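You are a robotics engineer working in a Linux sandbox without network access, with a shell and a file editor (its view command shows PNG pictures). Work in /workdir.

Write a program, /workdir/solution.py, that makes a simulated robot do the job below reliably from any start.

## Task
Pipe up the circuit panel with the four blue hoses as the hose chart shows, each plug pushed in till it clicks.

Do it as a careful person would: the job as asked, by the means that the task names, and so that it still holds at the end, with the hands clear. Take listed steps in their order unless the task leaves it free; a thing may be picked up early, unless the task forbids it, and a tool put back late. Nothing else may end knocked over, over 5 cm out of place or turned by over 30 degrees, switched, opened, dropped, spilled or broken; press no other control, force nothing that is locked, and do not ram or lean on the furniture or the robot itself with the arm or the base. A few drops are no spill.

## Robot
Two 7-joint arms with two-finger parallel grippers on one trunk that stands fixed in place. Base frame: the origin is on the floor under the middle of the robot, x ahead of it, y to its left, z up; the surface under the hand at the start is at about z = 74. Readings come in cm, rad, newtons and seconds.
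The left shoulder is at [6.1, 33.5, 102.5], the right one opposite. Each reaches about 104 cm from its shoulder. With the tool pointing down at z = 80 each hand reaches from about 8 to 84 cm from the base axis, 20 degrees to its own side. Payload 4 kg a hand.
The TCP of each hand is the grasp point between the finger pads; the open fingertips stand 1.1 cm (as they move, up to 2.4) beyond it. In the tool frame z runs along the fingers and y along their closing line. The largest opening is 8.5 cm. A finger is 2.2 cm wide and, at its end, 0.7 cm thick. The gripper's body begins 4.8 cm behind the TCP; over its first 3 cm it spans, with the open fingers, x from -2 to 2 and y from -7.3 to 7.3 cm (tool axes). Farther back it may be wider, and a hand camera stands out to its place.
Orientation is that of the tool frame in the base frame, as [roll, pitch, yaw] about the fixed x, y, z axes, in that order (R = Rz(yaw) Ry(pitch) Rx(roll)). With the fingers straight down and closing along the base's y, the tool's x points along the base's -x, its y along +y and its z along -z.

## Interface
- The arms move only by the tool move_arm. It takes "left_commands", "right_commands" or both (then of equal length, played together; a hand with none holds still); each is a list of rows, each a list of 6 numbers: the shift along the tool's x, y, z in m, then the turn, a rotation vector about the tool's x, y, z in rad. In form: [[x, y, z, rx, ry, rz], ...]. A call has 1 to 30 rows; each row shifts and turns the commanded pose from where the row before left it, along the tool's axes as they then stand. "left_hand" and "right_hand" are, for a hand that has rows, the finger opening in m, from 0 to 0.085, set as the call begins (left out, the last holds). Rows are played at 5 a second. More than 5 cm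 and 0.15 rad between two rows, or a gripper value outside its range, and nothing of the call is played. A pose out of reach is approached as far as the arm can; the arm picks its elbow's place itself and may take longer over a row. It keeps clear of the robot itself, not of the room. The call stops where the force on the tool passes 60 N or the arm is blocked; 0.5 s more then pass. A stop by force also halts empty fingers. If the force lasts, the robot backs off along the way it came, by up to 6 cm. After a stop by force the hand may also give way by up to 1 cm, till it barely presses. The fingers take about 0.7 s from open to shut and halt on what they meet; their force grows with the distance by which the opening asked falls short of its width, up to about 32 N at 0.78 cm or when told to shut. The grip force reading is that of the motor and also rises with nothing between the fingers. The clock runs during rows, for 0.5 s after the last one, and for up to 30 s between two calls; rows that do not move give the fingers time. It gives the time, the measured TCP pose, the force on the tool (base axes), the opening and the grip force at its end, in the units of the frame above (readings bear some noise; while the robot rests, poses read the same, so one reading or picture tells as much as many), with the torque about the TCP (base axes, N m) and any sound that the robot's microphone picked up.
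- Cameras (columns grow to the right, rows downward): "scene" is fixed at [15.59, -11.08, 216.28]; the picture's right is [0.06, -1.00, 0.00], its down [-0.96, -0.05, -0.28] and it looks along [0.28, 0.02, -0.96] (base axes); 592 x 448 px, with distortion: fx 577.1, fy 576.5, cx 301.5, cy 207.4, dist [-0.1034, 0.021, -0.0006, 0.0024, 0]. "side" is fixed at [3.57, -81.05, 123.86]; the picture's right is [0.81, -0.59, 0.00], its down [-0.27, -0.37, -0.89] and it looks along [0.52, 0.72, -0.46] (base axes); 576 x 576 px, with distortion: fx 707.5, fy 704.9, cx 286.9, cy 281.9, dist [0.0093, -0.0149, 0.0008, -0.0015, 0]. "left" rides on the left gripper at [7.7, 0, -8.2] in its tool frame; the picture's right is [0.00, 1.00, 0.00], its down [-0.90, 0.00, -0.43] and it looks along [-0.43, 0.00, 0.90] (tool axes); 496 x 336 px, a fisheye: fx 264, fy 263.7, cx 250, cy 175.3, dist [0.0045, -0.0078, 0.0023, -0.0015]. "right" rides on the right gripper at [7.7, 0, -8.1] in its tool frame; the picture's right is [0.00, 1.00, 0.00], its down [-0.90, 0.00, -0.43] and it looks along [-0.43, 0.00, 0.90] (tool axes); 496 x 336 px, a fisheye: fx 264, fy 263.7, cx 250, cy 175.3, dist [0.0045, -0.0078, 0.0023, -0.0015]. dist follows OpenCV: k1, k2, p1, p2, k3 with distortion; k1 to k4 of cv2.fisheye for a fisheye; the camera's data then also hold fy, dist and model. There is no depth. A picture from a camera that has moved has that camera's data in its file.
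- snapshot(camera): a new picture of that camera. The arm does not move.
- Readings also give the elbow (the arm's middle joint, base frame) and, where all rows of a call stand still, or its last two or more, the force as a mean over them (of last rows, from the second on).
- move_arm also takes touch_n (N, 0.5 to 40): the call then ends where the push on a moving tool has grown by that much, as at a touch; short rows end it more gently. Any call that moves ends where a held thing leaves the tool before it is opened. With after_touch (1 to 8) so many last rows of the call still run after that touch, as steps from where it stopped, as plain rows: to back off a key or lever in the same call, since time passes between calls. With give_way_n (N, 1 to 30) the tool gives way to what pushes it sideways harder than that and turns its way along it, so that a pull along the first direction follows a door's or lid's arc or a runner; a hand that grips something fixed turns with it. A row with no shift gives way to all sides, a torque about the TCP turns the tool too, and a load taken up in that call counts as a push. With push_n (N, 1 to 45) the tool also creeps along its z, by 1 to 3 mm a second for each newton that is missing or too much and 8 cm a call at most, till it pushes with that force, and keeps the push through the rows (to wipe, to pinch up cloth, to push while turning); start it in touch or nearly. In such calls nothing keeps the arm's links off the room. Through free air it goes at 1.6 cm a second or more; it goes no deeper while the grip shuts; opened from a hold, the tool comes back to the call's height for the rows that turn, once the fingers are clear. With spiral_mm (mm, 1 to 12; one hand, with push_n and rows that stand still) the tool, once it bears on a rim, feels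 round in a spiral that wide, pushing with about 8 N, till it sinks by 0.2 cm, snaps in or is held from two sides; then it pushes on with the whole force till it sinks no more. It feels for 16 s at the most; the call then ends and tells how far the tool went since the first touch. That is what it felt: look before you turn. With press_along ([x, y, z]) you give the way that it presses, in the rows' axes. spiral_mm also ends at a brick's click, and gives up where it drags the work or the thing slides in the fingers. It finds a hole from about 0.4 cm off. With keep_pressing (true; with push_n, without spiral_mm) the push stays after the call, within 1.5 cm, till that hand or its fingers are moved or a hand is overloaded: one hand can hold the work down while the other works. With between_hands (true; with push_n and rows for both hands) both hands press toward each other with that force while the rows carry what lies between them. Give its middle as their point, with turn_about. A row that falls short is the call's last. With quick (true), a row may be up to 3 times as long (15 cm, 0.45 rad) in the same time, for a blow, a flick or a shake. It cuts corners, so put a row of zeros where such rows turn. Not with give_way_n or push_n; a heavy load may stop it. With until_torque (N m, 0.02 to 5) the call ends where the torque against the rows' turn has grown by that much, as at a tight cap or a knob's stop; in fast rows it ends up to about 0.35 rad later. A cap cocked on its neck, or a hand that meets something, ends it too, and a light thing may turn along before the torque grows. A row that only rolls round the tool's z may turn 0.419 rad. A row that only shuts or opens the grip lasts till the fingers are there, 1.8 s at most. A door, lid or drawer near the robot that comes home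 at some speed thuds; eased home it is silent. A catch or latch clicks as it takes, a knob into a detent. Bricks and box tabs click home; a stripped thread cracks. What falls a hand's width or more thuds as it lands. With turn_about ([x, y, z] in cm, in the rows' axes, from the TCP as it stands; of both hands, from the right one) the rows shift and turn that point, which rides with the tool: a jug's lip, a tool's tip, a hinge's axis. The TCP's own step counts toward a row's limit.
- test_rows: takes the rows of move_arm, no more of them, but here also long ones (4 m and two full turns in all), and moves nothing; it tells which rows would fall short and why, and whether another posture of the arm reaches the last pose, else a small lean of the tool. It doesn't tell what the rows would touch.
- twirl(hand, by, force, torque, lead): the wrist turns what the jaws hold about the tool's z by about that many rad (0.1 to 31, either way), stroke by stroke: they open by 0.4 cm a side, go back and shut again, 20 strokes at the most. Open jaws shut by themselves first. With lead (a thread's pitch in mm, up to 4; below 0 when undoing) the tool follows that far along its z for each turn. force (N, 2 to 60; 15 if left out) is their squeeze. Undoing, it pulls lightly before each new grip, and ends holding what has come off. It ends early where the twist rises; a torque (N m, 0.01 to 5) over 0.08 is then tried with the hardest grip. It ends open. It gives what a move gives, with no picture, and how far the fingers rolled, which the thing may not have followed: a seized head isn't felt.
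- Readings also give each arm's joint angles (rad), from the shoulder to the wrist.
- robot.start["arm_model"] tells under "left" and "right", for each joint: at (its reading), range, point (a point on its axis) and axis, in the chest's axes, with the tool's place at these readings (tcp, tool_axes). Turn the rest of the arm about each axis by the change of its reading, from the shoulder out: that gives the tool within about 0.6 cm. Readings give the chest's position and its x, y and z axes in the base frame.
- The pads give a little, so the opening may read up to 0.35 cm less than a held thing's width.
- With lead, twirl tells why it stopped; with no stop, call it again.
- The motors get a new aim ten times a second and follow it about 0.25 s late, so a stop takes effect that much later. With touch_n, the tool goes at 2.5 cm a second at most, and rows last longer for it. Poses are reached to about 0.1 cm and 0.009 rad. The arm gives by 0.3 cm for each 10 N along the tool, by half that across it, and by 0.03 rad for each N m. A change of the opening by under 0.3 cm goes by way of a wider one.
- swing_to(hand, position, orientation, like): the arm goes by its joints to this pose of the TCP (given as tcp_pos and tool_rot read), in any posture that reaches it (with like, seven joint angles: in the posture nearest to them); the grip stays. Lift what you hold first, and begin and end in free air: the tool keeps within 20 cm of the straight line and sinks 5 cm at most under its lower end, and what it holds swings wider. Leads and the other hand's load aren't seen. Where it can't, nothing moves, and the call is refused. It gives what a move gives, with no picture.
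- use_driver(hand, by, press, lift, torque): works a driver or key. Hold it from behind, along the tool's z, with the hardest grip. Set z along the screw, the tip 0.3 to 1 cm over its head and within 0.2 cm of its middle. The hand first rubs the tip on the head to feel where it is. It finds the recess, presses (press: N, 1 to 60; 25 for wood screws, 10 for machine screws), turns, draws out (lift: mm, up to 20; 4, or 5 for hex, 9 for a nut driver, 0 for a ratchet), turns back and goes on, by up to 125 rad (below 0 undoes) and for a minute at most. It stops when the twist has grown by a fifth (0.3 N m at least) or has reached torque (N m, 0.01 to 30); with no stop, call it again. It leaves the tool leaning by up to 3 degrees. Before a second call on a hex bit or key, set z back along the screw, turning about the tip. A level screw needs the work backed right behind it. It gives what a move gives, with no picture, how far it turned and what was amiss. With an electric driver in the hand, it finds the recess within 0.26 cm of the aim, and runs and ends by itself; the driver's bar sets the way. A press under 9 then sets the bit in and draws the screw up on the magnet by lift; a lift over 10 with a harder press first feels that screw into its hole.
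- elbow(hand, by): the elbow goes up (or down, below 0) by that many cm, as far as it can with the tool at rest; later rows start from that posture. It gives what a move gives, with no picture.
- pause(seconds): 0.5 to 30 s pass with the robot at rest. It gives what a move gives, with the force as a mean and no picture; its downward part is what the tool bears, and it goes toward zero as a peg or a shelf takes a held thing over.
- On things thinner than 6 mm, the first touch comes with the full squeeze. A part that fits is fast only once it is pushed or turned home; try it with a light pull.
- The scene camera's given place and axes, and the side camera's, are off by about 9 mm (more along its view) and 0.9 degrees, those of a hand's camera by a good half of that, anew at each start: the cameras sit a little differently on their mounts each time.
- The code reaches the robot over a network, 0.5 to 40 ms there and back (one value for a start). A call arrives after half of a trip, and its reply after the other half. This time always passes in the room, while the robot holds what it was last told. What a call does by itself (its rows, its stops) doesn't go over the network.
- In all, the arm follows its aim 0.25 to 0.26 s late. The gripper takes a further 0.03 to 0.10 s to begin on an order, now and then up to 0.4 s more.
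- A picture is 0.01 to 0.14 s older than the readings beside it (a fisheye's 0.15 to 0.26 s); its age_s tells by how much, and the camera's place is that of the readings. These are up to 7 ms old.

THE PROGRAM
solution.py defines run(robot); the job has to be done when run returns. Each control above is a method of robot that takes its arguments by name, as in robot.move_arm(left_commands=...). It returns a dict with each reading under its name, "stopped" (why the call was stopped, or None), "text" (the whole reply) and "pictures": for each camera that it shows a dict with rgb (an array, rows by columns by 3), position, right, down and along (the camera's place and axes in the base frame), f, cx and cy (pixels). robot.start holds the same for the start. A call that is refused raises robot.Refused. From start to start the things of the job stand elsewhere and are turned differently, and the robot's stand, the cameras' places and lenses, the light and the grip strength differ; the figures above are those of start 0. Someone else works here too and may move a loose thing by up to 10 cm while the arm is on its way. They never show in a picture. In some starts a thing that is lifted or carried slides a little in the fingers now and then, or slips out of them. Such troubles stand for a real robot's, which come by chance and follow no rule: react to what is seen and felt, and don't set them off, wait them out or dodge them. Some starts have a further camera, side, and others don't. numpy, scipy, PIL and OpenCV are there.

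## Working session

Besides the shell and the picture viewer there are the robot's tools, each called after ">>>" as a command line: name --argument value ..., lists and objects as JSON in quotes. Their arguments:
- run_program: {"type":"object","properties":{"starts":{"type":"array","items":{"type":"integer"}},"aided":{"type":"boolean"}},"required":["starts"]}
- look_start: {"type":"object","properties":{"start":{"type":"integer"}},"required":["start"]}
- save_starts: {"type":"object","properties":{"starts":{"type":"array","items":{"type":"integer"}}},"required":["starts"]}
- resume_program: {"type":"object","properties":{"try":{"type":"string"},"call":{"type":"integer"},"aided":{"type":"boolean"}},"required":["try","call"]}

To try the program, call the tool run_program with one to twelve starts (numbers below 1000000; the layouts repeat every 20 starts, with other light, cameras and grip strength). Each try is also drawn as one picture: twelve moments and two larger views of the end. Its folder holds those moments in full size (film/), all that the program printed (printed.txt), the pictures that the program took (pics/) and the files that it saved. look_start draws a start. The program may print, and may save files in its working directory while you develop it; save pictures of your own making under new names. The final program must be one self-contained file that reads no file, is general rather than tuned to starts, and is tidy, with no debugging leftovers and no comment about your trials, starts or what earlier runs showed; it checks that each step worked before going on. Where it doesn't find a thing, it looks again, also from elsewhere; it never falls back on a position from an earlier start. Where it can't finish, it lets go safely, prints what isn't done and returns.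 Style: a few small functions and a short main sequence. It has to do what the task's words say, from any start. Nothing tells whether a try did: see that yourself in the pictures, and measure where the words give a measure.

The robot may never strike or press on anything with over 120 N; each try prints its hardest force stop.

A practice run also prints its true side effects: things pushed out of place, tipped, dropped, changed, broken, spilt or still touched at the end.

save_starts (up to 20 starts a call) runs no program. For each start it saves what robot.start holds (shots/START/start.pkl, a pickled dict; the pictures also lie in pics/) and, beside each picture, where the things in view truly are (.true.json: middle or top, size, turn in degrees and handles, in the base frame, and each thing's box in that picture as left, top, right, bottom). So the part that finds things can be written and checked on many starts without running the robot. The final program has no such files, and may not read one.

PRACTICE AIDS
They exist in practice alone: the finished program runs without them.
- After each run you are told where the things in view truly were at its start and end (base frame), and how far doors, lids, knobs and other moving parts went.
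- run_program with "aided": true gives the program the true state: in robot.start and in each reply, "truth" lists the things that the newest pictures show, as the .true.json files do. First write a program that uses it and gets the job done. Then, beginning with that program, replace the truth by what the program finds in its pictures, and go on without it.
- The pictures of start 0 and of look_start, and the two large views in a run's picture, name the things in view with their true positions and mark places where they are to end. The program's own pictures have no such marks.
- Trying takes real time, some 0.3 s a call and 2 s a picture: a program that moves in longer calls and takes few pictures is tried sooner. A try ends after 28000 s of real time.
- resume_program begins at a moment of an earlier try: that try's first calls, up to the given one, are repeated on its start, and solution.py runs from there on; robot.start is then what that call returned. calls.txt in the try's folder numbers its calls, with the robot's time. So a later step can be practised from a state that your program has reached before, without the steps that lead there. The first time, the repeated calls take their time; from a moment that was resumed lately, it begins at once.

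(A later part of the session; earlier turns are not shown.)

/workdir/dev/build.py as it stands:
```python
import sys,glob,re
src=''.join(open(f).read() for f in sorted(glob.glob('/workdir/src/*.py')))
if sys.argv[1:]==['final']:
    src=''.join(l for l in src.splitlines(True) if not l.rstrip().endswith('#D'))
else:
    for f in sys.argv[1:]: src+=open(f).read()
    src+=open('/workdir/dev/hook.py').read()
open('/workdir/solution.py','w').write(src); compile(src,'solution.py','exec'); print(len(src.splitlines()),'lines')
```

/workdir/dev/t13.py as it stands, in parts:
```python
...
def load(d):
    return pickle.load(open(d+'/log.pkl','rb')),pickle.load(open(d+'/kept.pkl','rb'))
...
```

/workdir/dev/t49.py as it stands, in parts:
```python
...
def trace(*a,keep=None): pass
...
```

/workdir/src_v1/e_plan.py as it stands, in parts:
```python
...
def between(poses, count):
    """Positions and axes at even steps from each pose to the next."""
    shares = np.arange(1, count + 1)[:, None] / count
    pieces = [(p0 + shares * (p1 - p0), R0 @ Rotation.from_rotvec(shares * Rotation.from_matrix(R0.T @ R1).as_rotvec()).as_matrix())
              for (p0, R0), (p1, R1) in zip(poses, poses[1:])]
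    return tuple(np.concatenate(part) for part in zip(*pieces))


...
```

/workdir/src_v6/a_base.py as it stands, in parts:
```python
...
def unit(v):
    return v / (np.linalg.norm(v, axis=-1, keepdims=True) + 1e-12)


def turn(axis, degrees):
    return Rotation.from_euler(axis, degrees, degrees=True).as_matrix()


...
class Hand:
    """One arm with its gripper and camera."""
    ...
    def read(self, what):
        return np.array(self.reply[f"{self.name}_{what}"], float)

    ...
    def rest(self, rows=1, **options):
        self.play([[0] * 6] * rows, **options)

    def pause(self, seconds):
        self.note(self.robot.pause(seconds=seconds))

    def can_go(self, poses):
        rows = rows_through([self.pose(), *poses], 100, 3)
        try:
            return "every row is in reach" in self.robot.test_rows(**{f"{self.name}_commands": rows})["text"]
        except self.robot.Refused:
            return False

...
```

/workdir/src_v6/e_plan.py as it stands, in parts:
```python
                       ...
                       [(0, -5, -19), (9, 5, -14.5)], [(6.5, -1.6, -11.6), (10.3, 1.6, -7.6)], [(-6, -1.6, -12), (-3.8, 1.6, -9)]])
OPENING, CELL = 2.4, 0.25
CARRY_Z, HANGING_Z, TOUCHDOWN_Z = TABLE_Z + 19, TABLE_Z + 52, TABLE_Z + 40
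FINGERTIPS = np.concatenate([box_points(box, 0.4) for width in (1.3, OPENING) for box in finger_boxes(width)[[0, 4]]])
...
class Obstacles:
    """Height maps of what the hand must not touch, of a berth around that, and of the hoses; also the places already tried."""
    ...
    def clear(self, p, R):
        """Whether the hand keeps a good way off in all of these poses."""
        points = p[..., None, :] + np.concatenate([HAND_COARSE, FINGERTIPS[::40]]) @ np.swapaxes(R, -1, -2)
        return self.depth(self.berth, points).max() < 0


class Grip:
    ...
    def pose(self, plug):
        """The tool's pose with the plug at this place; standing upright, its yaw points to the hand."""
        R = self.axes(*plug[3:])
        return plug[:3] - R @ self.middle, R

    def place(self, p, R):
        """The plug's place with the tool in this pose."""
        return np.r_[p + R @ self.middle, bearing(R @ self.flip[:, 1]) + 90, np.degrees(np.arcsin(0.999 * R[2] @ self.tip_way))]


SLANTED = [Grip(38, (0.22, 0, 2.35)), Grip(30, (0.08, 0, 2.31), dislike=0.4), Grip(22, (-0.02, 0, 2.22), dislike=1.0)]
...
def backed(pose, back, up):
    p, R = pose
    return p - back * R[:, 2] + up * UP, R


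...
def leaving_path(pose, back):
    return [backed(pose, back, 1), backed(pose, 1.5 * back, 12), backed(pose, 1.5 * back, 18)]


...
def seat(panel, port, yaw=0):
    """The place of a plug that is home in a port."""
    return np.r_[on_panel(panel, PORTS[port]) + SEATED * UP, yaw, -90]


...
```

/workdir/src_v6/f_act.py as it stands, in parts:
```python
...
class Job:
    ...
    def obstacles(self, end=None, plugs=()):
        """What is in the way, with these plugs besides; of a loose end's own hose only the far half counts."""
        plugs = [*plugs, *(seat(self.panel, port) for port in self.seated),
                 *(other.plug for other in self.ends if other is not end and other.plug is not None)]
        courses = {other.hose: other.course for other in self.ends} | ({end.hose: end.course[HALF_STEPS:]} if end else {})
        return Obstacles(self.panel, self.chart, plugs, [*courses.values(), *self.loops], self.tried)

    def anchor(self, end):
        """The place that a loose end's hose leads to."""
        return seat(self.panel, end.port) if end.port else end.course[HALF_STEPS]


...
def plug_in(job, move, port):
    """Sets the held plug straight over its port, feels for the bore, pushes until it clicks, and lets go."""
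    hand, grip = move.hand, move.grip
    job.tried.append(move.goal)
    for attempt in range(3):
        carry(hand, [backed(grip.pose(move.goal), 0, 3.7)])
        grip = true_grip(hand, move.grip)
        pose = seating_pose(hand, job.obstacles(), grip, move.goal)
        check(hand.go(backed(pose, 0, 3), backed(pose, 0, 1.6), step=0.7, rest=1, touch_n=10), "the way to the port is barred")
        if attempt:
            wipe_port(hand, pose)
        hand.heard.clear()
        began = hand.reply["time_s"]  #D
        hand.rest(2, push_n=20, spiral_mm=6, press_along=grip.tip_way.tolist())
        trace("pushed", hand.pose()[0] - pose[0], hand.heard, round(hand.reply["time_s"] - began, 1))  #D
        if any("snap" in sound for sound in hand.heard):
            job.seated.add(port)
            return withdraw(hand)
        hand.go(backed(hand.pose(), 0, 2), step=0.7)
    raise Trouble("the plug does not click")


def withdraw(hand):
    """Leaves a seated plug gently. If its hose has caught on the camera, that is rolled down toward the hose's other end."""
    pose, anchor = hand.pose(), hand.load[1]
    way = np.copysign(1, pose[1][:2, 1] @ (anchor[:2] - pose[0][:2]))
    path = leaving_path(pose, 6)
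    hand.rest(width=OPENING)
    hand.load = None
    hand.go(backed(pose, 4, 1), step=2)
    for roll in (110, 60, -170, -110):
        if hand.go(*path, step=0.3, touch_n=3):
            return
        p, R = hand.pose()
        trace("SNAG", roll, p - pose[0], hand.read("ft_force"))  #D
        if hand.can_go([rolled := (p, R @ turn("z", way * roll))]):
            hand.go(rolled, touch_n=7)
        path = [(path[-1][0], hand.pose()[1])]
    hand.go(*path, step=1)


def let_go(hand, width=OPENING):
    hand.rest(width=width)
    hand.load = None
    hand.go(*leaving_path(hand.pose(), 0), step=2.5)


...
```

```bash
cd /workdir && cat src/b_panel.py src/d_hoses.py; cat dev/x_look.py | head -30; grep -n "def run" -A25 runs/017_start56/solution.py | sed -n 1,75p | tail -50
```

```text
# ---------------------------------------------------------------- the panel
# Panel axes: origin on the table under port A, x toward the chart, y toward the gauge.

PORTS = {"AIR": (10.7, 15.3, 6.65), "REAR": (11.0, 3.3, 7.25), "FRONT": (11.0, -9.7, 7.25), "G": (0.2, 15.3, 5.85),
         "P": (0, 5, 6.25), "A": (0, 0, 6.25), "B": (0, -5, 6.25), "IN": (0, -13, 5.65), "OUT": (0, -19, 5.65)}
PARTS = {"plate": (5.1, -1.2, 11.2, 22.0, 1.25), "air": (10.7, 15.3, 2.2, 2.8, 4.85), "valve": (0, 0, 2.0, 7.5, 4.45),
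         "throttle": (0, -16, 1.8, 5.0, 3.85), "coil": (0, 8.7, 1.5, 1.2, 4.1), "gauge": (0.2, 17, 1.8, 3.2, 4.1),
         "rear": (11, 3.3, 1.6, 1.6, 5.45), "front": (11, -9.7, 1.6, 1.6, 5.45), "barrel": (11, -3.2, 1.2, 5, 4.8),
         "rod": (11, -15, 0.4, 4, 3.9), "knob": (11, -19.3, 0.9, 1.2, 4.4)}  # middle, half sizes, height


def block_colours(rgb):
    """Maps of what is red, blue and yellow."""
    red, blue = chroma(rgb)
    return np.stack([(red > 0.5) & (blue > -0.45), (blue > 0.22) & (red < -0.25),
                     (blue < -0.42) & (red > -0.05) & (red < 0.45)], -1).astype(np.float32)


def panel_roughly(views):
    """(x, y, z, yaw) of the panel from its three coloured blocks, or None."""
    floor = grid(np.arange(15, 75, 0.5), np.arange(-50, 50, 0.5), [TABLE_Z + 4.4])[:, :, 0]
    colours = np.max([view.sample(block_colours(view.rgb), floor) for view in views], 0)
    around = grid(*[np.arange(-48, 49) * 0.5] * 2)
    best, found = 0.35, None
    for yaw in range(-30, 31, 2):
        local, score = around @ turn("z", yaw)[:2, :2], 0
        for k, part in enumerate(("air", "valve", "throttle")):
            beyond = (np.abs(local - PARTS[part][:2]) - PARTS[part][2:4]).max(-1)
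            inside, rim = beyond < 0, (beyond >= 0) & (beyond < 2)
            kernel = inside / inside.sum() - rim / rim.sum()
            score = score + cv2.filter2D(colours[..., k], -1, kernel, borderType=cv2.BORDER_CONSTANT) / 3
        if score.max() > best:
            best, found = score.max(), np.r_[floor.reshape(-1, 3)[score.argmax(), :2], TABLE_Z, yaw]
    return found


def on_panel(panel, points):
    return np.asarray(points, float) @ turn("z", panel[3]).T + panel[:3]


def part_points(panel, name):
    x, y, half_x, half_y, top = PARTS[name]
    return on_panel(panel, box_points([(x - half_x, y - half_y, 1.25), (x + half_x, y + half_y, top)], 1.0))


def ground(panel, points, margin=0.0):
    """The height of the table or the panel under points, with the panel's parts widened by a margin."""
    local = (points - panel[:3]) @ turn("z", panel[3])
    height = np.zeros(points.shape[:-1])
    for x, y, half_x, half_y, top in [*PARTS.values(), *[(x, y, 0.75, 0.75, z) for x, y, z in PORTS.values()]]:
        inside = (np.abs(local[..., 0] - x) < half_x + margin) & (np.abs(local[..., 1] - y) < half_y + margin)
        height = np.maximum(height, inside * top)
    return panel[2] + height


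def sight_bore(view, port, reach):
    """The pixel of the dark bore in its bright ring within reach of a port's place, or None."""
    ticks = np.arange(-round(reach / 0.04) - 14, round(reach / 0.04) + 15) * 0.04
    patch = view.sample(view.rgb.mean(2, dtype=np.float32), port + grid(ticks, ticks, [0])[:, :, 0])
    radius = np.linalg.norm(grid(*[np.arange(-14, 15) * 0.04] * 2), axis=-1)
    ring = np.clip((radius - 0.32) / 0.25 + 0.5, 0, 1).astype(np.float32)
    scores = cv2.matchTemplate(patch, ring, cv2.TM_CCOEFF_NORMED, mask=(radius < 0.56).astype(np.float32))
    scores = np.where(np.abs(scores) <= 1, scores, 0)
    i, j = np.unravel_index(scores[2:-2, 2:-2].argmax(), (len(scores) - 4,) * 2)
    near = scores[i:i + 5, j:j + 5]
    if near[2, 2] < max(0.85, near.max()):
        return None
    spot = np.average(grid(np.arange(i, i + 5), np.arange(j, j + 5)), (0, 1), np.maximum(near - near.max() + 0.04, 0))
    return view.project(port + np.r_[(spot - len(scores) // 2) * 0.04, 0])


def fit_panel(panel, views, mounts):
    """Fits the panel's place and the cameras' mounts (in place) to the bores that the views show.

    Returns the panel and, for each mount, the number of bores that agree with it."""
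    owner = [next(k for k, mount in enumerate(mounts) if view.mount is mount) for view in views]
    for reach, scale in ((1.8, 3.0), (0.7, 2.0), (0.5, 1.5)):
        sights = [(k, view, i, sight_bore(view, port, reach)) for k, view in zip(owner, views)
                  for i, port in enumerate(on_panel(panel, list(PORTS.values())))]
        sights = [sight for sight in sights if sight[3] is not None]

        def misfit(x):
            ports, trial = on_panel(x[:4], list(PORTS.values())), x[4:].reshape(-1, 6)
            return np.concatenate([(trial * [0.1, 0.1, 0.1, 6, 6, 6]).ravel()]
                                  + [view.project(ports[i], trial[k]) - uv for k, view, i, uv in sights])

        fit = least_squares(misfit, np.concatenate([panel, *mounts]), loss="cauchy", f_scale=scale, x_scale="jac")
        panel = fit.x[:4]
        for mount, value in zip(mounts, fit.x[4:].reshape(-1, 6)):
            mount[:] = value
    good = np.abs(fit.fun[6 * len(mounts):]).reshape(-1, 2).max(1) < 2.5
    return panel, np.bincount([sight[0] for sight, ok in zip(sights, good) if ok], minlength=len(mounts))


# ---------------------------------------------------------------- plugs and hoses
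# A plug's place is (x, y, z, yaw, pitch): the middle of its black body and the way its tip points.

PLUG_RADIUS, PLUG_TIP, PLUG_TAIL, SEATED = 0.65, 2.3, 1.65, 1.3
HOSE_LENGTH, HALF_STEPS = 44.7, 30


def tip_way(plug):
    yaw, pitch = np.radians(np.moveaxis(plug[..., 3:], -1, 0))
    return np.stack([np.cos(yaw) * np.cos(pitch), np.sin(yaw) * np.cos(pitch), np.sin(pitch)], -1)


def plug_likeness(views, plugs):
    """How well each of these places fits a black barrel with a hose behind it; about 1 for a true plug."""
    middle, axis = plugs[:, None, :3], tip_way(plugs)[:, None]
    length, across = grid([-1.0, -0.35, 0.35, 1.0], [-1, 1]).reshape(-1, 2, 1).transpose(1, 0, 2)
    end, beside = grid([-1, 1], [-0.45, 0.45]).reshape(-1, 2, 1).transpose(1, 0, 2)
    total, weight = 0, 0
    for view in views:
        sight = middle - view.place()[0]
        normal = np.cross(axis, unit(sight))
        sine = np.maximum(np.linalg.norm(normal, axis=-1, keepdims=True), 0.3)
        cosine = (axis * unit(sight)).sum(-1, keepdims=True)
        normal, bulge = unit(normal), 0.47 * np.where(end > 0, np.abs(cosine), -cosine)
        outline = [np.concatenate([length * axis + across * (PLUG_RADIUS + gap) * normal,
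                                   end * (1.3 + (bulge + gap) / sine) * axis + beside * normal], 1) for gap in (-0.22, 0.22)]
        inside, outside, line = (view.sample(view.maps, middle + points) for points in
                                 (*outline, np.array([[-2.0], [-2.6], [-3.2], [2.0]]) * axis))
        edge = inside[..., 0] - outside[..., 0]
        score = 0.6 * (edge + 0.4 * inside[..., 1])[:, :8].mean(1) + 0.4 * edge[:, 8:].mean(1) + line[..., 1] @ [0.15, 0.1, 0.05, -0.1]
        seen = outside[..., 2].min(1) * 900 / (sight[:, 0] ** 2).sum(1).clip(400)
        total, weight = total + seen * score, weight + seen
    return total / (weight + 0.1)


def fit_plug(views, panel, plug, spread):
    """The best place near a guess, and its likeness; a plug that can lie flat is taken to do so."""
    fits = []
    for flat in (True, False):
        best, random = np.array(plug, float), np.random.default_rng(0)
        for shrink in 0.7 ** np.arange(8):
            trials = best + random.normal(size=(200, 5)) * shrink * [spread, spread, spread, 15, 15]
            lowest = ground(panel, trials[:, :3]) + PLUG_RADIUS
            trials[:, 2], trials[:, 4] = (lowest, 0) if flat else (np.maximum(trials[:, 2], lowest), trials[:, 4])
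            best = trials[np.argsort(-plug_likeness(views, trials))[:15]].mean(0)
        fits.append((best, plug_likeness(views, best[None])[0]))
    return fits[0] if fits[0][1] > fits[1][1] - 0.06 else fits[1]


def find_plugs(views, panel):
    """The places of the plugs that the views show on the table and the panel."""
    space = grid(panel[0] + np.arange(-22, 36, 0.5), np.arange(-70, 70, 0.5), panel[2] + np.arange(0.65, 9, 0.6))
    black, _, clear = np.moveaxis([view.sample(cv2.blur(view.maps, (3, 3)), space) for view in views], -1, 0)
    dark = np.where(clear.sum(0) > 1.9, (black + 1 - clear).min(0), 0) * (space[..., 2] > ground(panel, space) + 0.4)
    dark = cv2.blur(dark.astype(np.float32), (2, 2), anchor=(0, 0)) * 0.3 + dark * 0.7
    seeds = space[dark > 0.6]
    ways = grid(np.arange(0, 360, 20), [-50, -25, 0, 25]).reshape(-1, 2)
    trials = np.concatenate([np.repeat(seeds, len(ways), 0), np.tile(ways, (len(seeds), 1))], 1)
    likeness = plug_likeness(views, trials) if len(trials) else np.zeros(1)
    fits = []
    while likeness.max() > 0.45:
        seed = trials[likeness.argmax()]
        fits.append(fit_plug(views, panel, seed, 0.4))
        likeness[np.linalg.norm((trials[:, :3] - seed[:3]) * [1, 1, 0.3], axis=1) < 1.3] = 0
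    plugs, known = [], [part_points(panel, name).mean(0) + 0.6 * UP for name in ("coil", "knob")]
    for plug, score in sorted(fits, key=lambda fit: -fit[1]):
        offsets = np.array(known) - plug[:3]
        in_line = any(np.linalg.norm(np.cross(offsets, unit(plug[:3] - view.place()[0])), axis=1).min() < 1.4 for view in views)
        if score > (0.85 if in_line else 0.6) and np.linalg.norm(offsets, axis=1).min() > 1.2:
            plugs.append(plug)
            known.append(plug[:3])
    return plugs


def follow_hose(evidence, panel, plug, steps=HALF_STEPS):
    """Many trial paths from a plug to the middle of its hose or farther, with their scores and last directions."""
    bends = grid(np.radians([-38, -26, -15, -6, 0, 6, 15, 26, 38]), np.radians([-35, -14, 0, 14, 35])).reshape(-1, 2)
    ways, scores = -tip_way(plug)[None], np.zeros(1)
    paths = (plug[:3] + PLUG_TAIL * ways)[:, None]
    for _ in range(steps):
        across = unit(np.cross(ways, UP) + [1e-6, 0, 0])[:, None]
        trials = unit(ways[:, None] + np.tan(bends[:, :1]) * across + np.tan(bends[:, 1:]) * np.cross(across, ways[:, None]))
        points = paths[:, -1:] + HOSE_LENGTH / 2 / HALF_STEPS * trials
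        height = points[..., 2] - ground(panel, points, -0.2) - 0.2
        hose, weight = np.moveaxis(sum(view.sample(image, points) for view, image in evidence), -1, 0)
        gain = (hose + 0.12) / (weight + 0.3)
        gain -= 0.7 * (bends ** 2).sum(1) + 0.012 * height.clip(0, 8) + 2 * (-height - 0.1).clip(0)
        points, trials, totals = points.reshape(-1, 3), trials.reshape(-1, 3), (scores[:, None] + gain).ravel()
        keep = best_of_each(np.c_[points, trials] * 2, totals, 1)[:2500]
        retraced = np.linalg.norm((paths[keep // len(bends), :-3] - points[keep, None]) * [1, 1, 0.25], axis=2) < 0.65
        totals[keep] -= 0.5 * retraced.any(1)
        keep = keep[best_of_each(points[keep] / 2, totals[keep], 25)[:500]]
        paths, ways, scores = np.concatenate([paths[keep // len(bends)], points[keep, None]], 1), trials[keep], totals[keep]
    return paths, scores, ways


def best_of_each(cells, scores, count):
    """The indices of the few best scores in each cell of a unit grid, the best first."""
    keys = np.rint(cells).astype(np.int64) @ 1000 ** np.arange(cells.shape[1], dtype=np.int64)
    order = np.lexsort((-scores, keys))
    order = order[np.arange(len(order)) - np.searchsorted(keys[order], keys[order]) < count]
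    return order[np.argsort(-scores[order])]


def join_halves(one, other):
    """The rating (near 0.8 for a true hose) and the course of the best hose made of two halves."""
    gaps = np.linalg.norm(one[0][:, None, -1] - other[0][:, -1], axis=2)
    ratings = one[1][:, None] + other[1] - 3 * gaps.clip(0.3, 8) - 3 * (1 + one[2] @ other[2].T)
    j = ratings.argmax(1)
    shared = np.linalg.norm(one[0][:, :-2, None] - other[0][j, None, :-2], axis=3).min(2) < 0.5
    ratings = ratings.max(1) - 0.4 * shared.sum(1)
    i = ratings.argmax()
    return ratings[i] / (2 * HALF_STEPS), np.concatenate([one[0][i], other[0][j[i], -2::-1]])


def hose_evidence(view, panel):
    """How much each pixel speaks for a hose, and its weight; the fingers and the blue valve have none."""
    image, weight = cv2.GaussianBlur(view.maps[..., 1], (0, 0), 0.8), view.clear.copy()
    view.paint(weight, part_points(panel, "valve"), 0)
    return np.dstack([weight * image / np.maximum(cv2.dilate(image, np.ones((5, 5))), 0.3), weight])


def pair_off(evidence, panel, plugs, anchors, expected):
    """Which plugs share a hose: for the index of each plug, the index of the other one and the course to it.

    `anchors` are seated plugs, counted after the loose ones; their other ends are likely near the `expected` place."""
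    halves = [follow_hose(evidence, panel, end) for end in plugs + anchors]
    gains, courses = {}, {}
    for i, j in itertools.combinations(range(len(halves)), 2):
        if i < len(plugs):
            rating, courses[i, j] = join_halves(halves[i], halves[j])
            nearness = np.exp(-np.sum((plugs[i][:2] - expected) ** 2) / 100)
            gains[i, j] = rating - 0.55 + 0.15 * nearness * (j >= len(plugs))
    trace("ratings", {k: round(float(v), 2) for k, v in gains.items() if v > -0.15})  #D
    partners = {}
    for i, j in best_matching(gains, list(range(len(halves))))[1]:
        partners[i], partners[j] = (j, courses[i, j]), (i, courses[i, j][::-1])
    return partners


def whole_course(evidence, panel, plug):
    """The likeliest course of a hose of which only one plug is known."""
    paths, scores, _ = follow_hose(evidence, panel, plug, 2 * HALF_STEPS)
    return paths[scores.argmax()]


def best_matching(gains, ends):
    """The total gain and the pairs of the best way to pair ends off."""
    if len(ends) < 2:
        return 0, []
    options = [best_matching(gains, ends[1:])]
    for other in ends[1:]:
        if gains.get((ends[0], other), 0) > 0:
            gain, pairs = best_matching(gains, [end for end in ends[1:] if end != other])
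            options.append((gain + gains[ends[0], other], pairs + [(ends[0], other)]))
    return max(options, key=lambda option: option[0])

def run(robot):
    hand = Hand(robot, "left")
    hand.load = SLANTED[0], np.array([52.8, 13.5, 81.4, 0, -90])
    withdraw(hand)
    print(hand.pose()[0], hand.heard)
1268:def run(robot):
1269-    job = Job(robot)
1270-    try:
1271-        job.find_panel()
1272-        for hand in job.hands:
1273-            job.measure_panel(hand)
1274-        job.read_chart(job.hands[1])
1275-        connect_all(job)
1276-    except Trouble as trouble:
1277-        print(f"Stopped: {trouble}.")
1278-    for hand in job.hands:
1279-        park(hand)
1280-    report(job)
1281-
1282:def run(robot):
1283-    hand, other = Hand(robot, "left"), Hand(robot, "right")
1284-    ims = []
1285-    def shot():
1286-        ims.append(cv2.resize(other.look().rgb[0:260, 90:410, ::-1], None, fx=1.2, fy=1.2))
1287-        print((hand.pose()[0] - start[0]).round(1), hand.read("ft_force"), hand.heard, (hand.reply["stopped"] or "")[:60], hand.read("joint angles"))
1288-    eye, target = np.array([62., -14, 108]), np.array([48., 10, 92])
1289-    aim = Rotation.align_vectors(target - eye, -UP)[0].as_matrix()
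1290-    swing_to_any(other, [(eye - R @ CAMERA_IN_TOOL, R) for R in (aim @ tool_axes(y, 13) for y in (0, 90, 180, 270))])
1291-    start = hand.pose()
1292-    hand.go(*leaving_path(start, 6), step=0.3, touch_n=3); shot()
1293-    p, R = hand.pose()
1294-    way = np.sign(R[:, 1] @ [10.7, 10.3, 0])
1295-    for angles in ((0, 30, 60), (90, 120)):
1296-        poses = [(p + (a / 60 - 1.5) * UP, R @ turn("z", way * a)) for a in angles]
1297-        print(hand.can_go(poses))
1298-        hand.go(*poses, step=0.5, touch_n=4); shot()
1299-    hand.go(backed(hand.pose(), 0, 14), step=0.3, touch_n=3); shot()
1300-    cv2.imwrite("m.png", np.hstack(ims))
1301-
1302-
1303-# ---- dev hook
1304-import pickle as _pk, time as _tm, traceback as _tb
1305-_LOG=[]; _T0=_tm.time(); _NOW=[0]
1306-def trace(*a,keep=None):
1307-    with open('trace.txt','a') as f: print(f'#{len(_LOG)-1} t={_NOW[0]:.0f} r={_tm.time()-_T0:.0f}',*[np.round(x,2) if isinstance(x,(float,np.floating)) else x for x in a],file=f)
--
1325:def run(robot):
1326-    np.set_printoptions(precision=2,suppress=True,linewidth=200)
1327-    try: _run(_Rec(robot))
1328-    except Exception:
1329-        trace(_tb.format_exc()); raise
1330-    finally:
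1331-        print('sim',round(_NOW[0]),'real',round(_tm.time()-_T0),'cpu',round(_tm.process_time()))
1332-        _pk.dump(_LOG,open('log.pkl','wb')); _pk.dump(_KEPT,open('kept.pkl','wb'))
```

```bash
cd /workdir && python - <<'E'
import re
f='src/f_act.py'; s=open(f).read()
a=s.index('def withdraw(hand):'); b=s.index('def let_go(')
s=s[:a]+'''def hook_on(hand):
    """The corner of the hand on which a taut hose has caught, and the way it pulls."""
    hand.pause(1)
    force, moment = (hand.read(what) @ hand.pose()[1] for what in ("ft_force", "moment"))
    return HOOKS[np.linalg.norm(np.cross(HOOKS, force) - 100 * moment, axis=1).argmin()], unit(hand.read("ft_force"))


def shedding_paths(hand, foot):
    """Paths that slacken a caught loop, roll the hook down toward the loop's foot and draw it out; the best first."""
    (hook, pull), (p, R) = hook_on(hand), hand.pose()
    side, reach = unit(hook * [1, 1, 0]), np.linalg.norm(p + R @ hook - foot) - 4
    trace("SNAG", hook, pull, reach, hand.read("ft_force"))  #D
    for rolled in sorted((R @ turn("z", roll) for roll in range(-120, 121, 30)), key=lambda rolled: (UP - pull) @ rolled @ side):
        away = rolled @ (0.3 * UP - side)
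        away = unit(np.r_[away[:2], max(away[2], 0.8)])
        slack = np.maximum(foot + reach * away - rolled @ hook, [-np.inf, -np.inf, p[2]])
        yield [(slack, rolled), (slack + 12 * away, rolled)]


def withdraw(hand, obstacles):
    """Leaves a seated plug so gently that its hose cannot pull it out, and sheds the hose if it has caught on the hand."""
    pose, (grip, anchor) = hand.pose(), hand.load
    foot, path = (grip.place(*pose)[:3] + anchor[:3]) / 2 + PLUG_TAIL * UP, leaving_path(pose, 6)
    hand.rest(width=OPENING)
    hand.load = None
    hand.go(backed(pose, 4, 1), step=2)
    for _ in range(4):
        if hand.go(*path, step=0.3, touch_n=3):
            return
        shed = next((shed for shed in shedding_paths(hand, foot) if obstacles.clear(*between(shed, 4, 1)) and hand.can_go(shed)), None)
        if shed:
            hand.go(shed[0], step=1, touch_n=4)
            path = shed[1:]
    hand.go(*path, step=1)


'''+s[b:]
s=s.replace("return withdraw(hand)","return withdraw(hand, job.obstacles())")
open(f,'w').write(s)
f='src/e_plan.py'; s=open(f).read()
s=s.replace('''OPENING, CELL = 2.4, 0.25
''','''HOOKS = np.array([(8, 0, -10), (0, 6, -8), (0, -6, -8), (-5, 0, -11)])  # where a hose can catch: camera, knuckles, socket
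OPENING, CELL = 2.4, 0.25
''')
open(f,'w').write(s)
E
cat > dev/x_shed76.py <<'E'

def run(robot):
    hand = Hand(robot, "right")
    panel = np.array([42.1, -1.8, 74.1, 0.])
    hand.load = SLANTED[0], seat(panel, "B")
    go = hand.go
    def go2(*a, **k):
        r = go(*a, **k); robot.snapshot(camera="side")
        print(r, hand.pose()[0].round(1), hand.read("ft_force"), hand.heard)
        return r
    hand.go = go2
    withdraw(hand, Obstacles(panel, np.array([74., -11, -7]), [seat(panel, "B"), seat(panel, "IN")], [], []))
E
python - <<'E'
import pickle
k=pickle.load(open('/workdir/runs/019_start76/kept.pkl','rb'))
print([x[2]['chart'] for x in k if x[1]=='survey'][0])
E
python dev/build.py dev/x_shed76.py
```

```text
[ 69.76165449 -10.6         -7.        ]
1362 lines
```

>>> resume_program --try "019_start76" --call 75

```text
start 76: the program ran to its end; ended at 235 s after 29 calls; force stops 0; side effects: hose is still touched; hose b does not stay where it was left; picture: runs/021_start76/film.png
truly, at the start (base frame, cm): air hose middle [55.0, 35.4, 74.3]; hose plug middle [41.9, 37.2, 74.6], turned -87.0 degrees; hose plug middle [42.2, 32.4, 74.6], turned -87.0 degrees; air hose middle [44.8, 26.3, 74.3]; hose plug middle [32.0, 29.1, 74.6], turned -91.0 degrees; hose plug middle [31.9, 24.3, 74.6], turned -91.0 degrees; air hose middle [42.3, -20.5, 76.1]; hose plug middle [30.1, -23.7, 74.6], turned -62.0 degrees; hose plug middle [32.4, -27.9, 74.6], turned -62.0 degrees; air hose middle [53.2, -38.2, 74.3]; hose plug middle [40.6, -41.8, 74.6], turned -64.0 degrees; hose plug middle [42.7, -46.1, 74.6], turned -64.0 degrees; hose chart middle [79.5, -11.8, 87.3], turned -97.0 degrees
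truly, at the end (base frame, cm): air hose middle [55.0, 35.4, 74.3]; hose plug middle [41.9, 37.2, 74.6], turned -87.0 degrees; hose plug middle [42.2, 32.4, 74.6], turned -87.0 degrees; air hose middle [44.8, 26.3, 74.3]; hose plug middle [32.0, 29.1, 74.6], turned -91.0 degrees; hose plug middle [31.9, 24.3, 74.6], turned -91.0 degrees; air hose middle [45.0, 2.8, 94.7]; hose plug middle [42.2, -14.3, 80.9], turned -161.0 degrees; hose plug middle [40.9, 17.9, 95.2], turned 97.0 degrees; air hose middle [53.2, -38.3, 74.3]; hose plug middle [40.6, -41.8, 74.6], turned -64.0 degrees; hose plug middle [42.7, -46.1, 74.6], turned -64.0 degrees
True [ 42.1 -19.8  85.8] [0.9 0.8 0.1] []
False [ 42.1 -21.4  88. ] [ 1.1  2.3 -1.1] []
False [33.3  6.  92.6] [ 1.3 -0.8 -1. ] []
False [33.2  6.2 92.9] [ 2.1 -1.9 -2. ] []
True [37.6  6.3 92.9] [-1.  -0.2 -1. ] []
False [37.2  7.2 93.7] [ 0.9 -2.6 -1.2] []
True [37.6  6.1 93.7] [-0.2 -0.2 -0.8] []
False [37.4  6.7 94.4] [ 0.4 -1.2 -1.5] []
True [45.2  6.6 94.5] [ 0.7 -0.6 -0.2] []
True [ 47.3  15.1 102.4] [-0.4 -3.1 -2.1] ['heard: pop']
sim 235 real 166 cpu 1
```

```bash
cd /workdir && cat runs/021_start76/trace.txt | cut -c1-150; cat > dev/sides.py <<'E'
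import glob,cv2,numpy as np,sys
run=sys.argv[1]; cam=sys.argv[2] if len(sys.argv)>2 else 'side'; box=[int(x) for x in sys.argv[3].split(',')] if len(sys.argv)>3 else [130,60,530,460]
fs=sorted(glob.glob(f'/workdir/runs/{run}/pics/*_{cam}.png'))
ims=[]
for f in fs[-12:]:
    im=cv2.imread(f)[box[1]:box[3],box[0]:box[2]].copy(); cv2.putText(im,f.split('/')[-1],(3,14),0,.5,(0,0,255)); ims.append(im)
while len(ims)%4: ims.append(ims[0]*0)
cv2.imwrite('/workdir/v/m.png',np.vstack([np.hstack(ims[i:i+4]) for i in range(0,len(ims),4)]))
E
python dev/sides.py 021_start76
```

```text
#4 t=201 r=64    > move_arm stopped in row 13 (right hand): the force on the tool changed by as much as was asked; the commanded pose now lies on the 
#6 t=203 r=71 SNAG [ 0 -6 -8] [ 0.45  0.86 -0.23] 16.6 [ 1.2  2.3 -0.6]
#8 t=215 r=108    > move_arm stopped in row 30 (right hand): the force on the tool changed by as much as was asked; the commanded pose now lies on the
#10 t=217 r=113    > move_arm stopped in row 4 (right hand): the force on the tool changed by as much as was asked; the commanded pose now lies on the
#12 t=218 r=118 SNAG [ 0 -6 -8] [ 0.19 -0.81 -0.56] 10.34 [ 0.7 -2.9 -2. ]
#16 t=222 r=129    > move_arm stopped in row 6 (right hand): the force on the tool changed by as much as was asked; the commanded pose now lies on the
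#18 t=224 r=134 SNAG [ 0 -6 -8] [ 0.18 -0.66 -0.72] 10.09 [ 0.3 -1.1 -1.2]
#22 t=226 r=142    > move_arm stopped in row 5 (right hand): the force on the tool changed by as much as was asked; the commanded pose now lies on the
#24 t=228 r=147 SNAG [ 0 -6 -8] [-0.22 -0.94 -0.28] 10.32 [-0.4 -1.7 -0.5]
#28 t=235 r=164    > move_arm  ['heard: pop']
```

View /workdir/v/m.png

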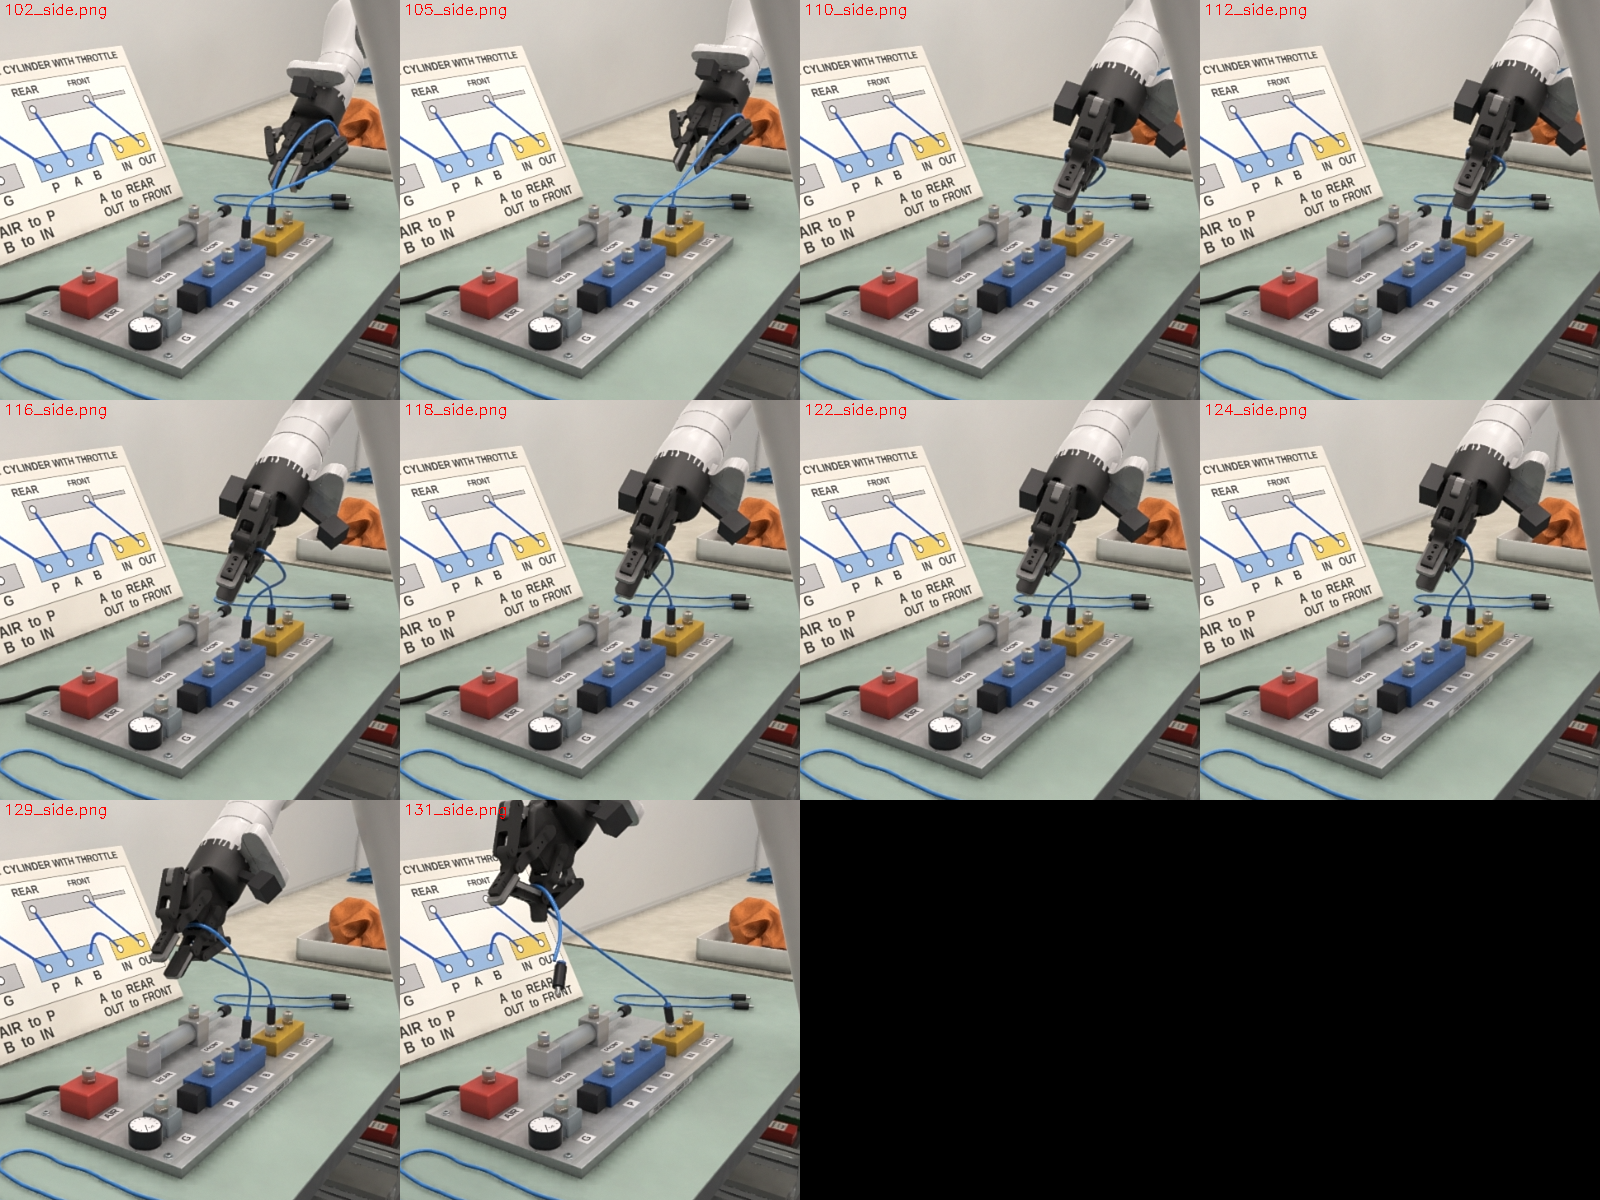

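```bash
cd /workdir && python - <<'E'
import cv2,numpy as np
d='/workdir/runs/021_start76/pics/'
ims=[]
for n,(x,y) in (('102',(370,150)),('105',(380,130)),('110',(340,170)),('116',(320,160))):
    im=cv2.imread(d+n+'_side.png')[y:y+160,x:x+130].astype(float)/255
    ims.append(cv2.resize((im**0.55*255).astype(np.uint8),None,fx=3.2,fy=3.2,interpolation=cv2.INTER_CUBIC))
cv2.imwrite('v/m.png',np.hstack(ims))
E
```

```text
(no output)
```

View /workdir/v/m.png

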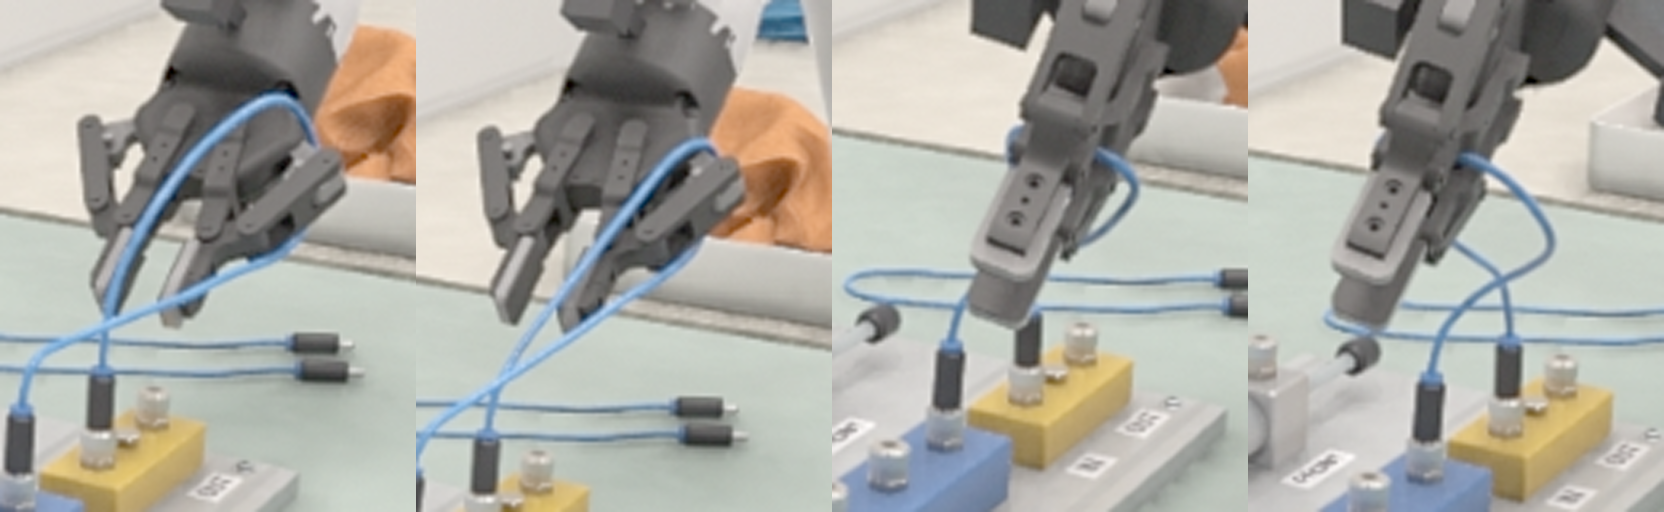

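```bash
cd /workdir && python - <<'E'
f='src/f_act.py'; s=open(f).read()
a=s.index('def shedding_paths('); b=s.index('def withdraw(')
s=s[:a]+'''def shedding_paths(hand, foot):
    """Paths that slacken a caught loop and draw the hook out of it sideways; a hook on top is rolled toward the loop first."""
    (hook, pull), (p, R) = hook_on(hand), hand.pose()
    side, taut = unit(hook * [1, 1, 0]), p + R @ hook - foot
    trace("SNAG", hook, pull, taut, hand.read("ft_force"))  #D
    for roll in sorted((0, 70, -70, 110, -110), key=lambda roll: abs(roll) / 200 + (UP - pull) @ R @ turn("z", roll) @ side):
        rolled = R @ turn("z", roll)
        away = unit(unit(taut) - 1.3 * rolled @ side)
        slack = np.maximum(foot + (np.linalg.norm(taut) - 4) * away - rolled @ hook, [-np.inf, -np.inf, p[2]])
        yield [(slack, rolled), (slack + 6 * away + 12 * UP, rolled)]


'''+s[b:]
s=s.replace("key=lambda roll: abs(roll) / 200 + (UP - pull) @ R @ turn(\"z\", roll) @ side)","key=lambda roll: abs(roll) / 70 + (UP - pull) @ R @ turn(\"z\", roll) @ side)")
open(f,'w').write(s)
E
python dev/build.py dev/x_shed76.py
```

```text
1362 lines
```

>>> resume_program --try "019_start76" --call 75

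```text
start 76: the program ran to its end; ended at 222 s after 12 calls; force stops 0; side effects: none; picture: runs/022_start76/film.png
truly, at the start (base frame, cm): air hose middle [55.0, 35.4, 74.3]; hose plug middle [41.9, 37.2, 74.6], turned -87.0 degrees; hose plug middle [42.2, 32.4, 74.6], turned -87.0 degrees; air hose middle [44.8, 26.3, 74.3]; hose plug middle [32.0, 29.1, 74.6], turned -91.0 degrees; hose plug middle [31.9, 24.3, 74.6], turned -91.0 degrees; air hose middle [42.3, -20.5, 76.1]; hose plug middle [30.1, -23.7, 74.6], turned -62.0 degrees; hose plug middle [32.4, -27.9, 74.6], turned -62.0 degrees; air hose middle [53.2, -38.2, 74.3]; hose plug middle [40.6, -41.8, 74.6], turned -64.0 degrees; hose plug middle [42.7, -46.1, 74.6], turned -64.0 degrees; hose chart middle [79.5, -11.8, 87.3], turned -97.0 degrees
truly, at the end (base frame, cm): air hose middle [55.0, 35.4, 74.3]; hose plug middle [41.9, 37.2, 74.6], turned -87.0 degrees; hose plug middle [42.2, 32.4, 74.6], turned -87.0 degrees; air hose middle [44.8, 26.3, 74.3]; hose plug middle [32.0, 29.1, 74.6], turned -91.0 degrees; hose plug middle [31.9, 24.3, 74.6], turned -91.0 degrees; air hose middle [39.5, -18.4, 86.4]; hose plug middle [42.1, -14.8, 80.4], turned -158.0 degrees; hose plug middle [42.1, -6.9, 81.1], turned -152.0 degrees; air hose middle [53.2, -38.3, 74.3]; hose plug middle [40.6, -41.8, 74.6], turned -64.0 degrees; hose plug middle [42.7, -46.1, 74.6], turned -64.0 degrees; hose chart middle [79.5, -11.8, 87.3], turned -97.0 degrees
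True [ 42.1 -19.8  85.7] [ 0.5  0.9 -0.2] []
False [ 42.1 -21.4  88.1] [ 0.9  1.9 -0.6] []
True [ 60.1 -14.5  88.1] [-0.5  0.1 -0.4] []
True [ 64.6 -17.8 102.2] [ 0.3 -0.7 -0.9] []
sim 222 real 69 cpu 1
```

```bash
cd /workdir && cat runs/022_start76/trace.txt | cut -c1-150; python dev/sides.py 022_start76; cat > dev/x_shed56.py <<'E'

def run(robot):
    hand = Hand(robot, "left")
    panel = np.array([42.1, -1.8, 74.1, 0.])
    hand.load = SLANTED[0], seat(panel, "AIR")
    go = hand.go
    def go2(*a, **k):
        r = go(*a, **k); robot.snapshot(camera="side" if "side" in CAMS else "scene")
        print(r, hand.pose()[0].round(1), hand.read("ft_force"), hand.heard)
        return r
    hand.go = go2
    withdraw(hand, Obstacles(panel, np.array([69.8, -10.6, -7]), [seat(panel, p) for p in PORTS if p != "G"], [], []))
E
ls runs/012_start56/pics | head -8 | tr '\n' ' '; echo "CAMS=['$(ls runs/012_start56/pics | grep -o side | head -1)']" >> dev/x_shed56.py;  python dev/build.py dev/x_shed56.py
```

```text
#4 t=201 r=31    > move_arm stopped in row 13 (right hand): the force on the tool changed by as much as was asked; the commanded pose now lies on the 
#6 t=203 r=37 SNAG [ 0 -6 -8] [ 0.4   0.84 -0.37] [ -6.08 -17.01  10.05] [ 1.4  2.9 -1.3]
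1363 linesls: cannot access 'runs/012_start56/pics': No such file or directory
ls: cannot access 'runs/012_start56/pics': No such file or directory
```

View /workdir/v/m.png

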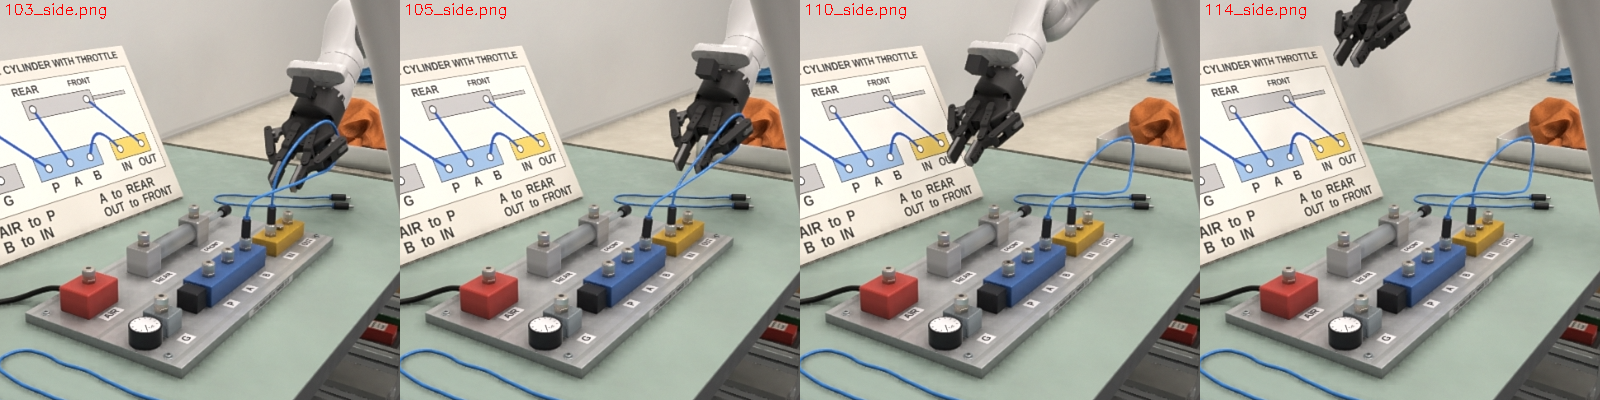

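>>> resume_program --try "012_start56" --call 242

```text
start 56: the program ran to its end; ended at 648 s after 14 calls; force stops 0; side effects: none; picture: runs/023_start56/film.png
truly, at the start (base frame, cm): air hose middle [55.0, 35.4, 74.3]; hose plug middle [41.9, 37.2, 74.6], turned -87.0 degrees; hose plug middle [42.2, 32.4, 74.6], turned -87.0 degrees; air hose middle [44.8, 26.3, 74.3]; hose plug middle [32.0, 29.1, 74.6], turned -91.0 degrees; hose plug middle [31.9, 24.3, 74.6], turned -91.0 degrees; air hose middle [42.3, -20.5, 76.1]; hose plug middle [30.1, -23.7, 74.6], turned -62.0 degrees; hose plug middle [32.4, -27.9, 74.6], turned -62.0 degrees; air hose middle [53.2, -38.2, 74.3]; hose plug middle [40.6, -41.8, 74.6], turned -64.0 degrees; hose plug middle [42.7, -46.1, 74.6], turned -64.0 degrees
truly, at the end (base frame, cm): air hose middle [49.0, 13.1, 89.8]; hose plug middle [52.8, 13.5, 81.4], turned -25.0 degrees; hose plug middle [42.1, 3.2, 81.0], turned -99.0 degrees; air hose middle [50.6, -6.6, 87.3]; hose plug middle [53.1, 1.5, 82.0], turned -75.0 degrees; hose plug middle [42.1, -1.8, 81.0], turned -23.0 degrees; air hose middle [49.2, -11.2, 81.4]; hose plug middle [42.1, -14.8, 80.4], turned -152.0 degrees; hose plug middle [42.1, -6.8, 81.0], turned 23.0 degrees; air hose middle [47.0, -18.5, 82.2]; hose plug middle [42.1, -20.8, 80.4], turned -82.0 degrees; hose plug middle [53.1, -11.5, 82.0], turned -133.0 degrees
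True [44.9  8.  85.3] [ 0.3  0.8 -0.7] []
False [47.  11.2 94.8] [-0.4  0.  -1.6] []
True [24.  11.5 95.5] [ 0.  -0.2  0. ] []
True [ 21.   14.  111.9] [-0.2  0.2  0.2] []
sim 648 real 74 cpu 1
```

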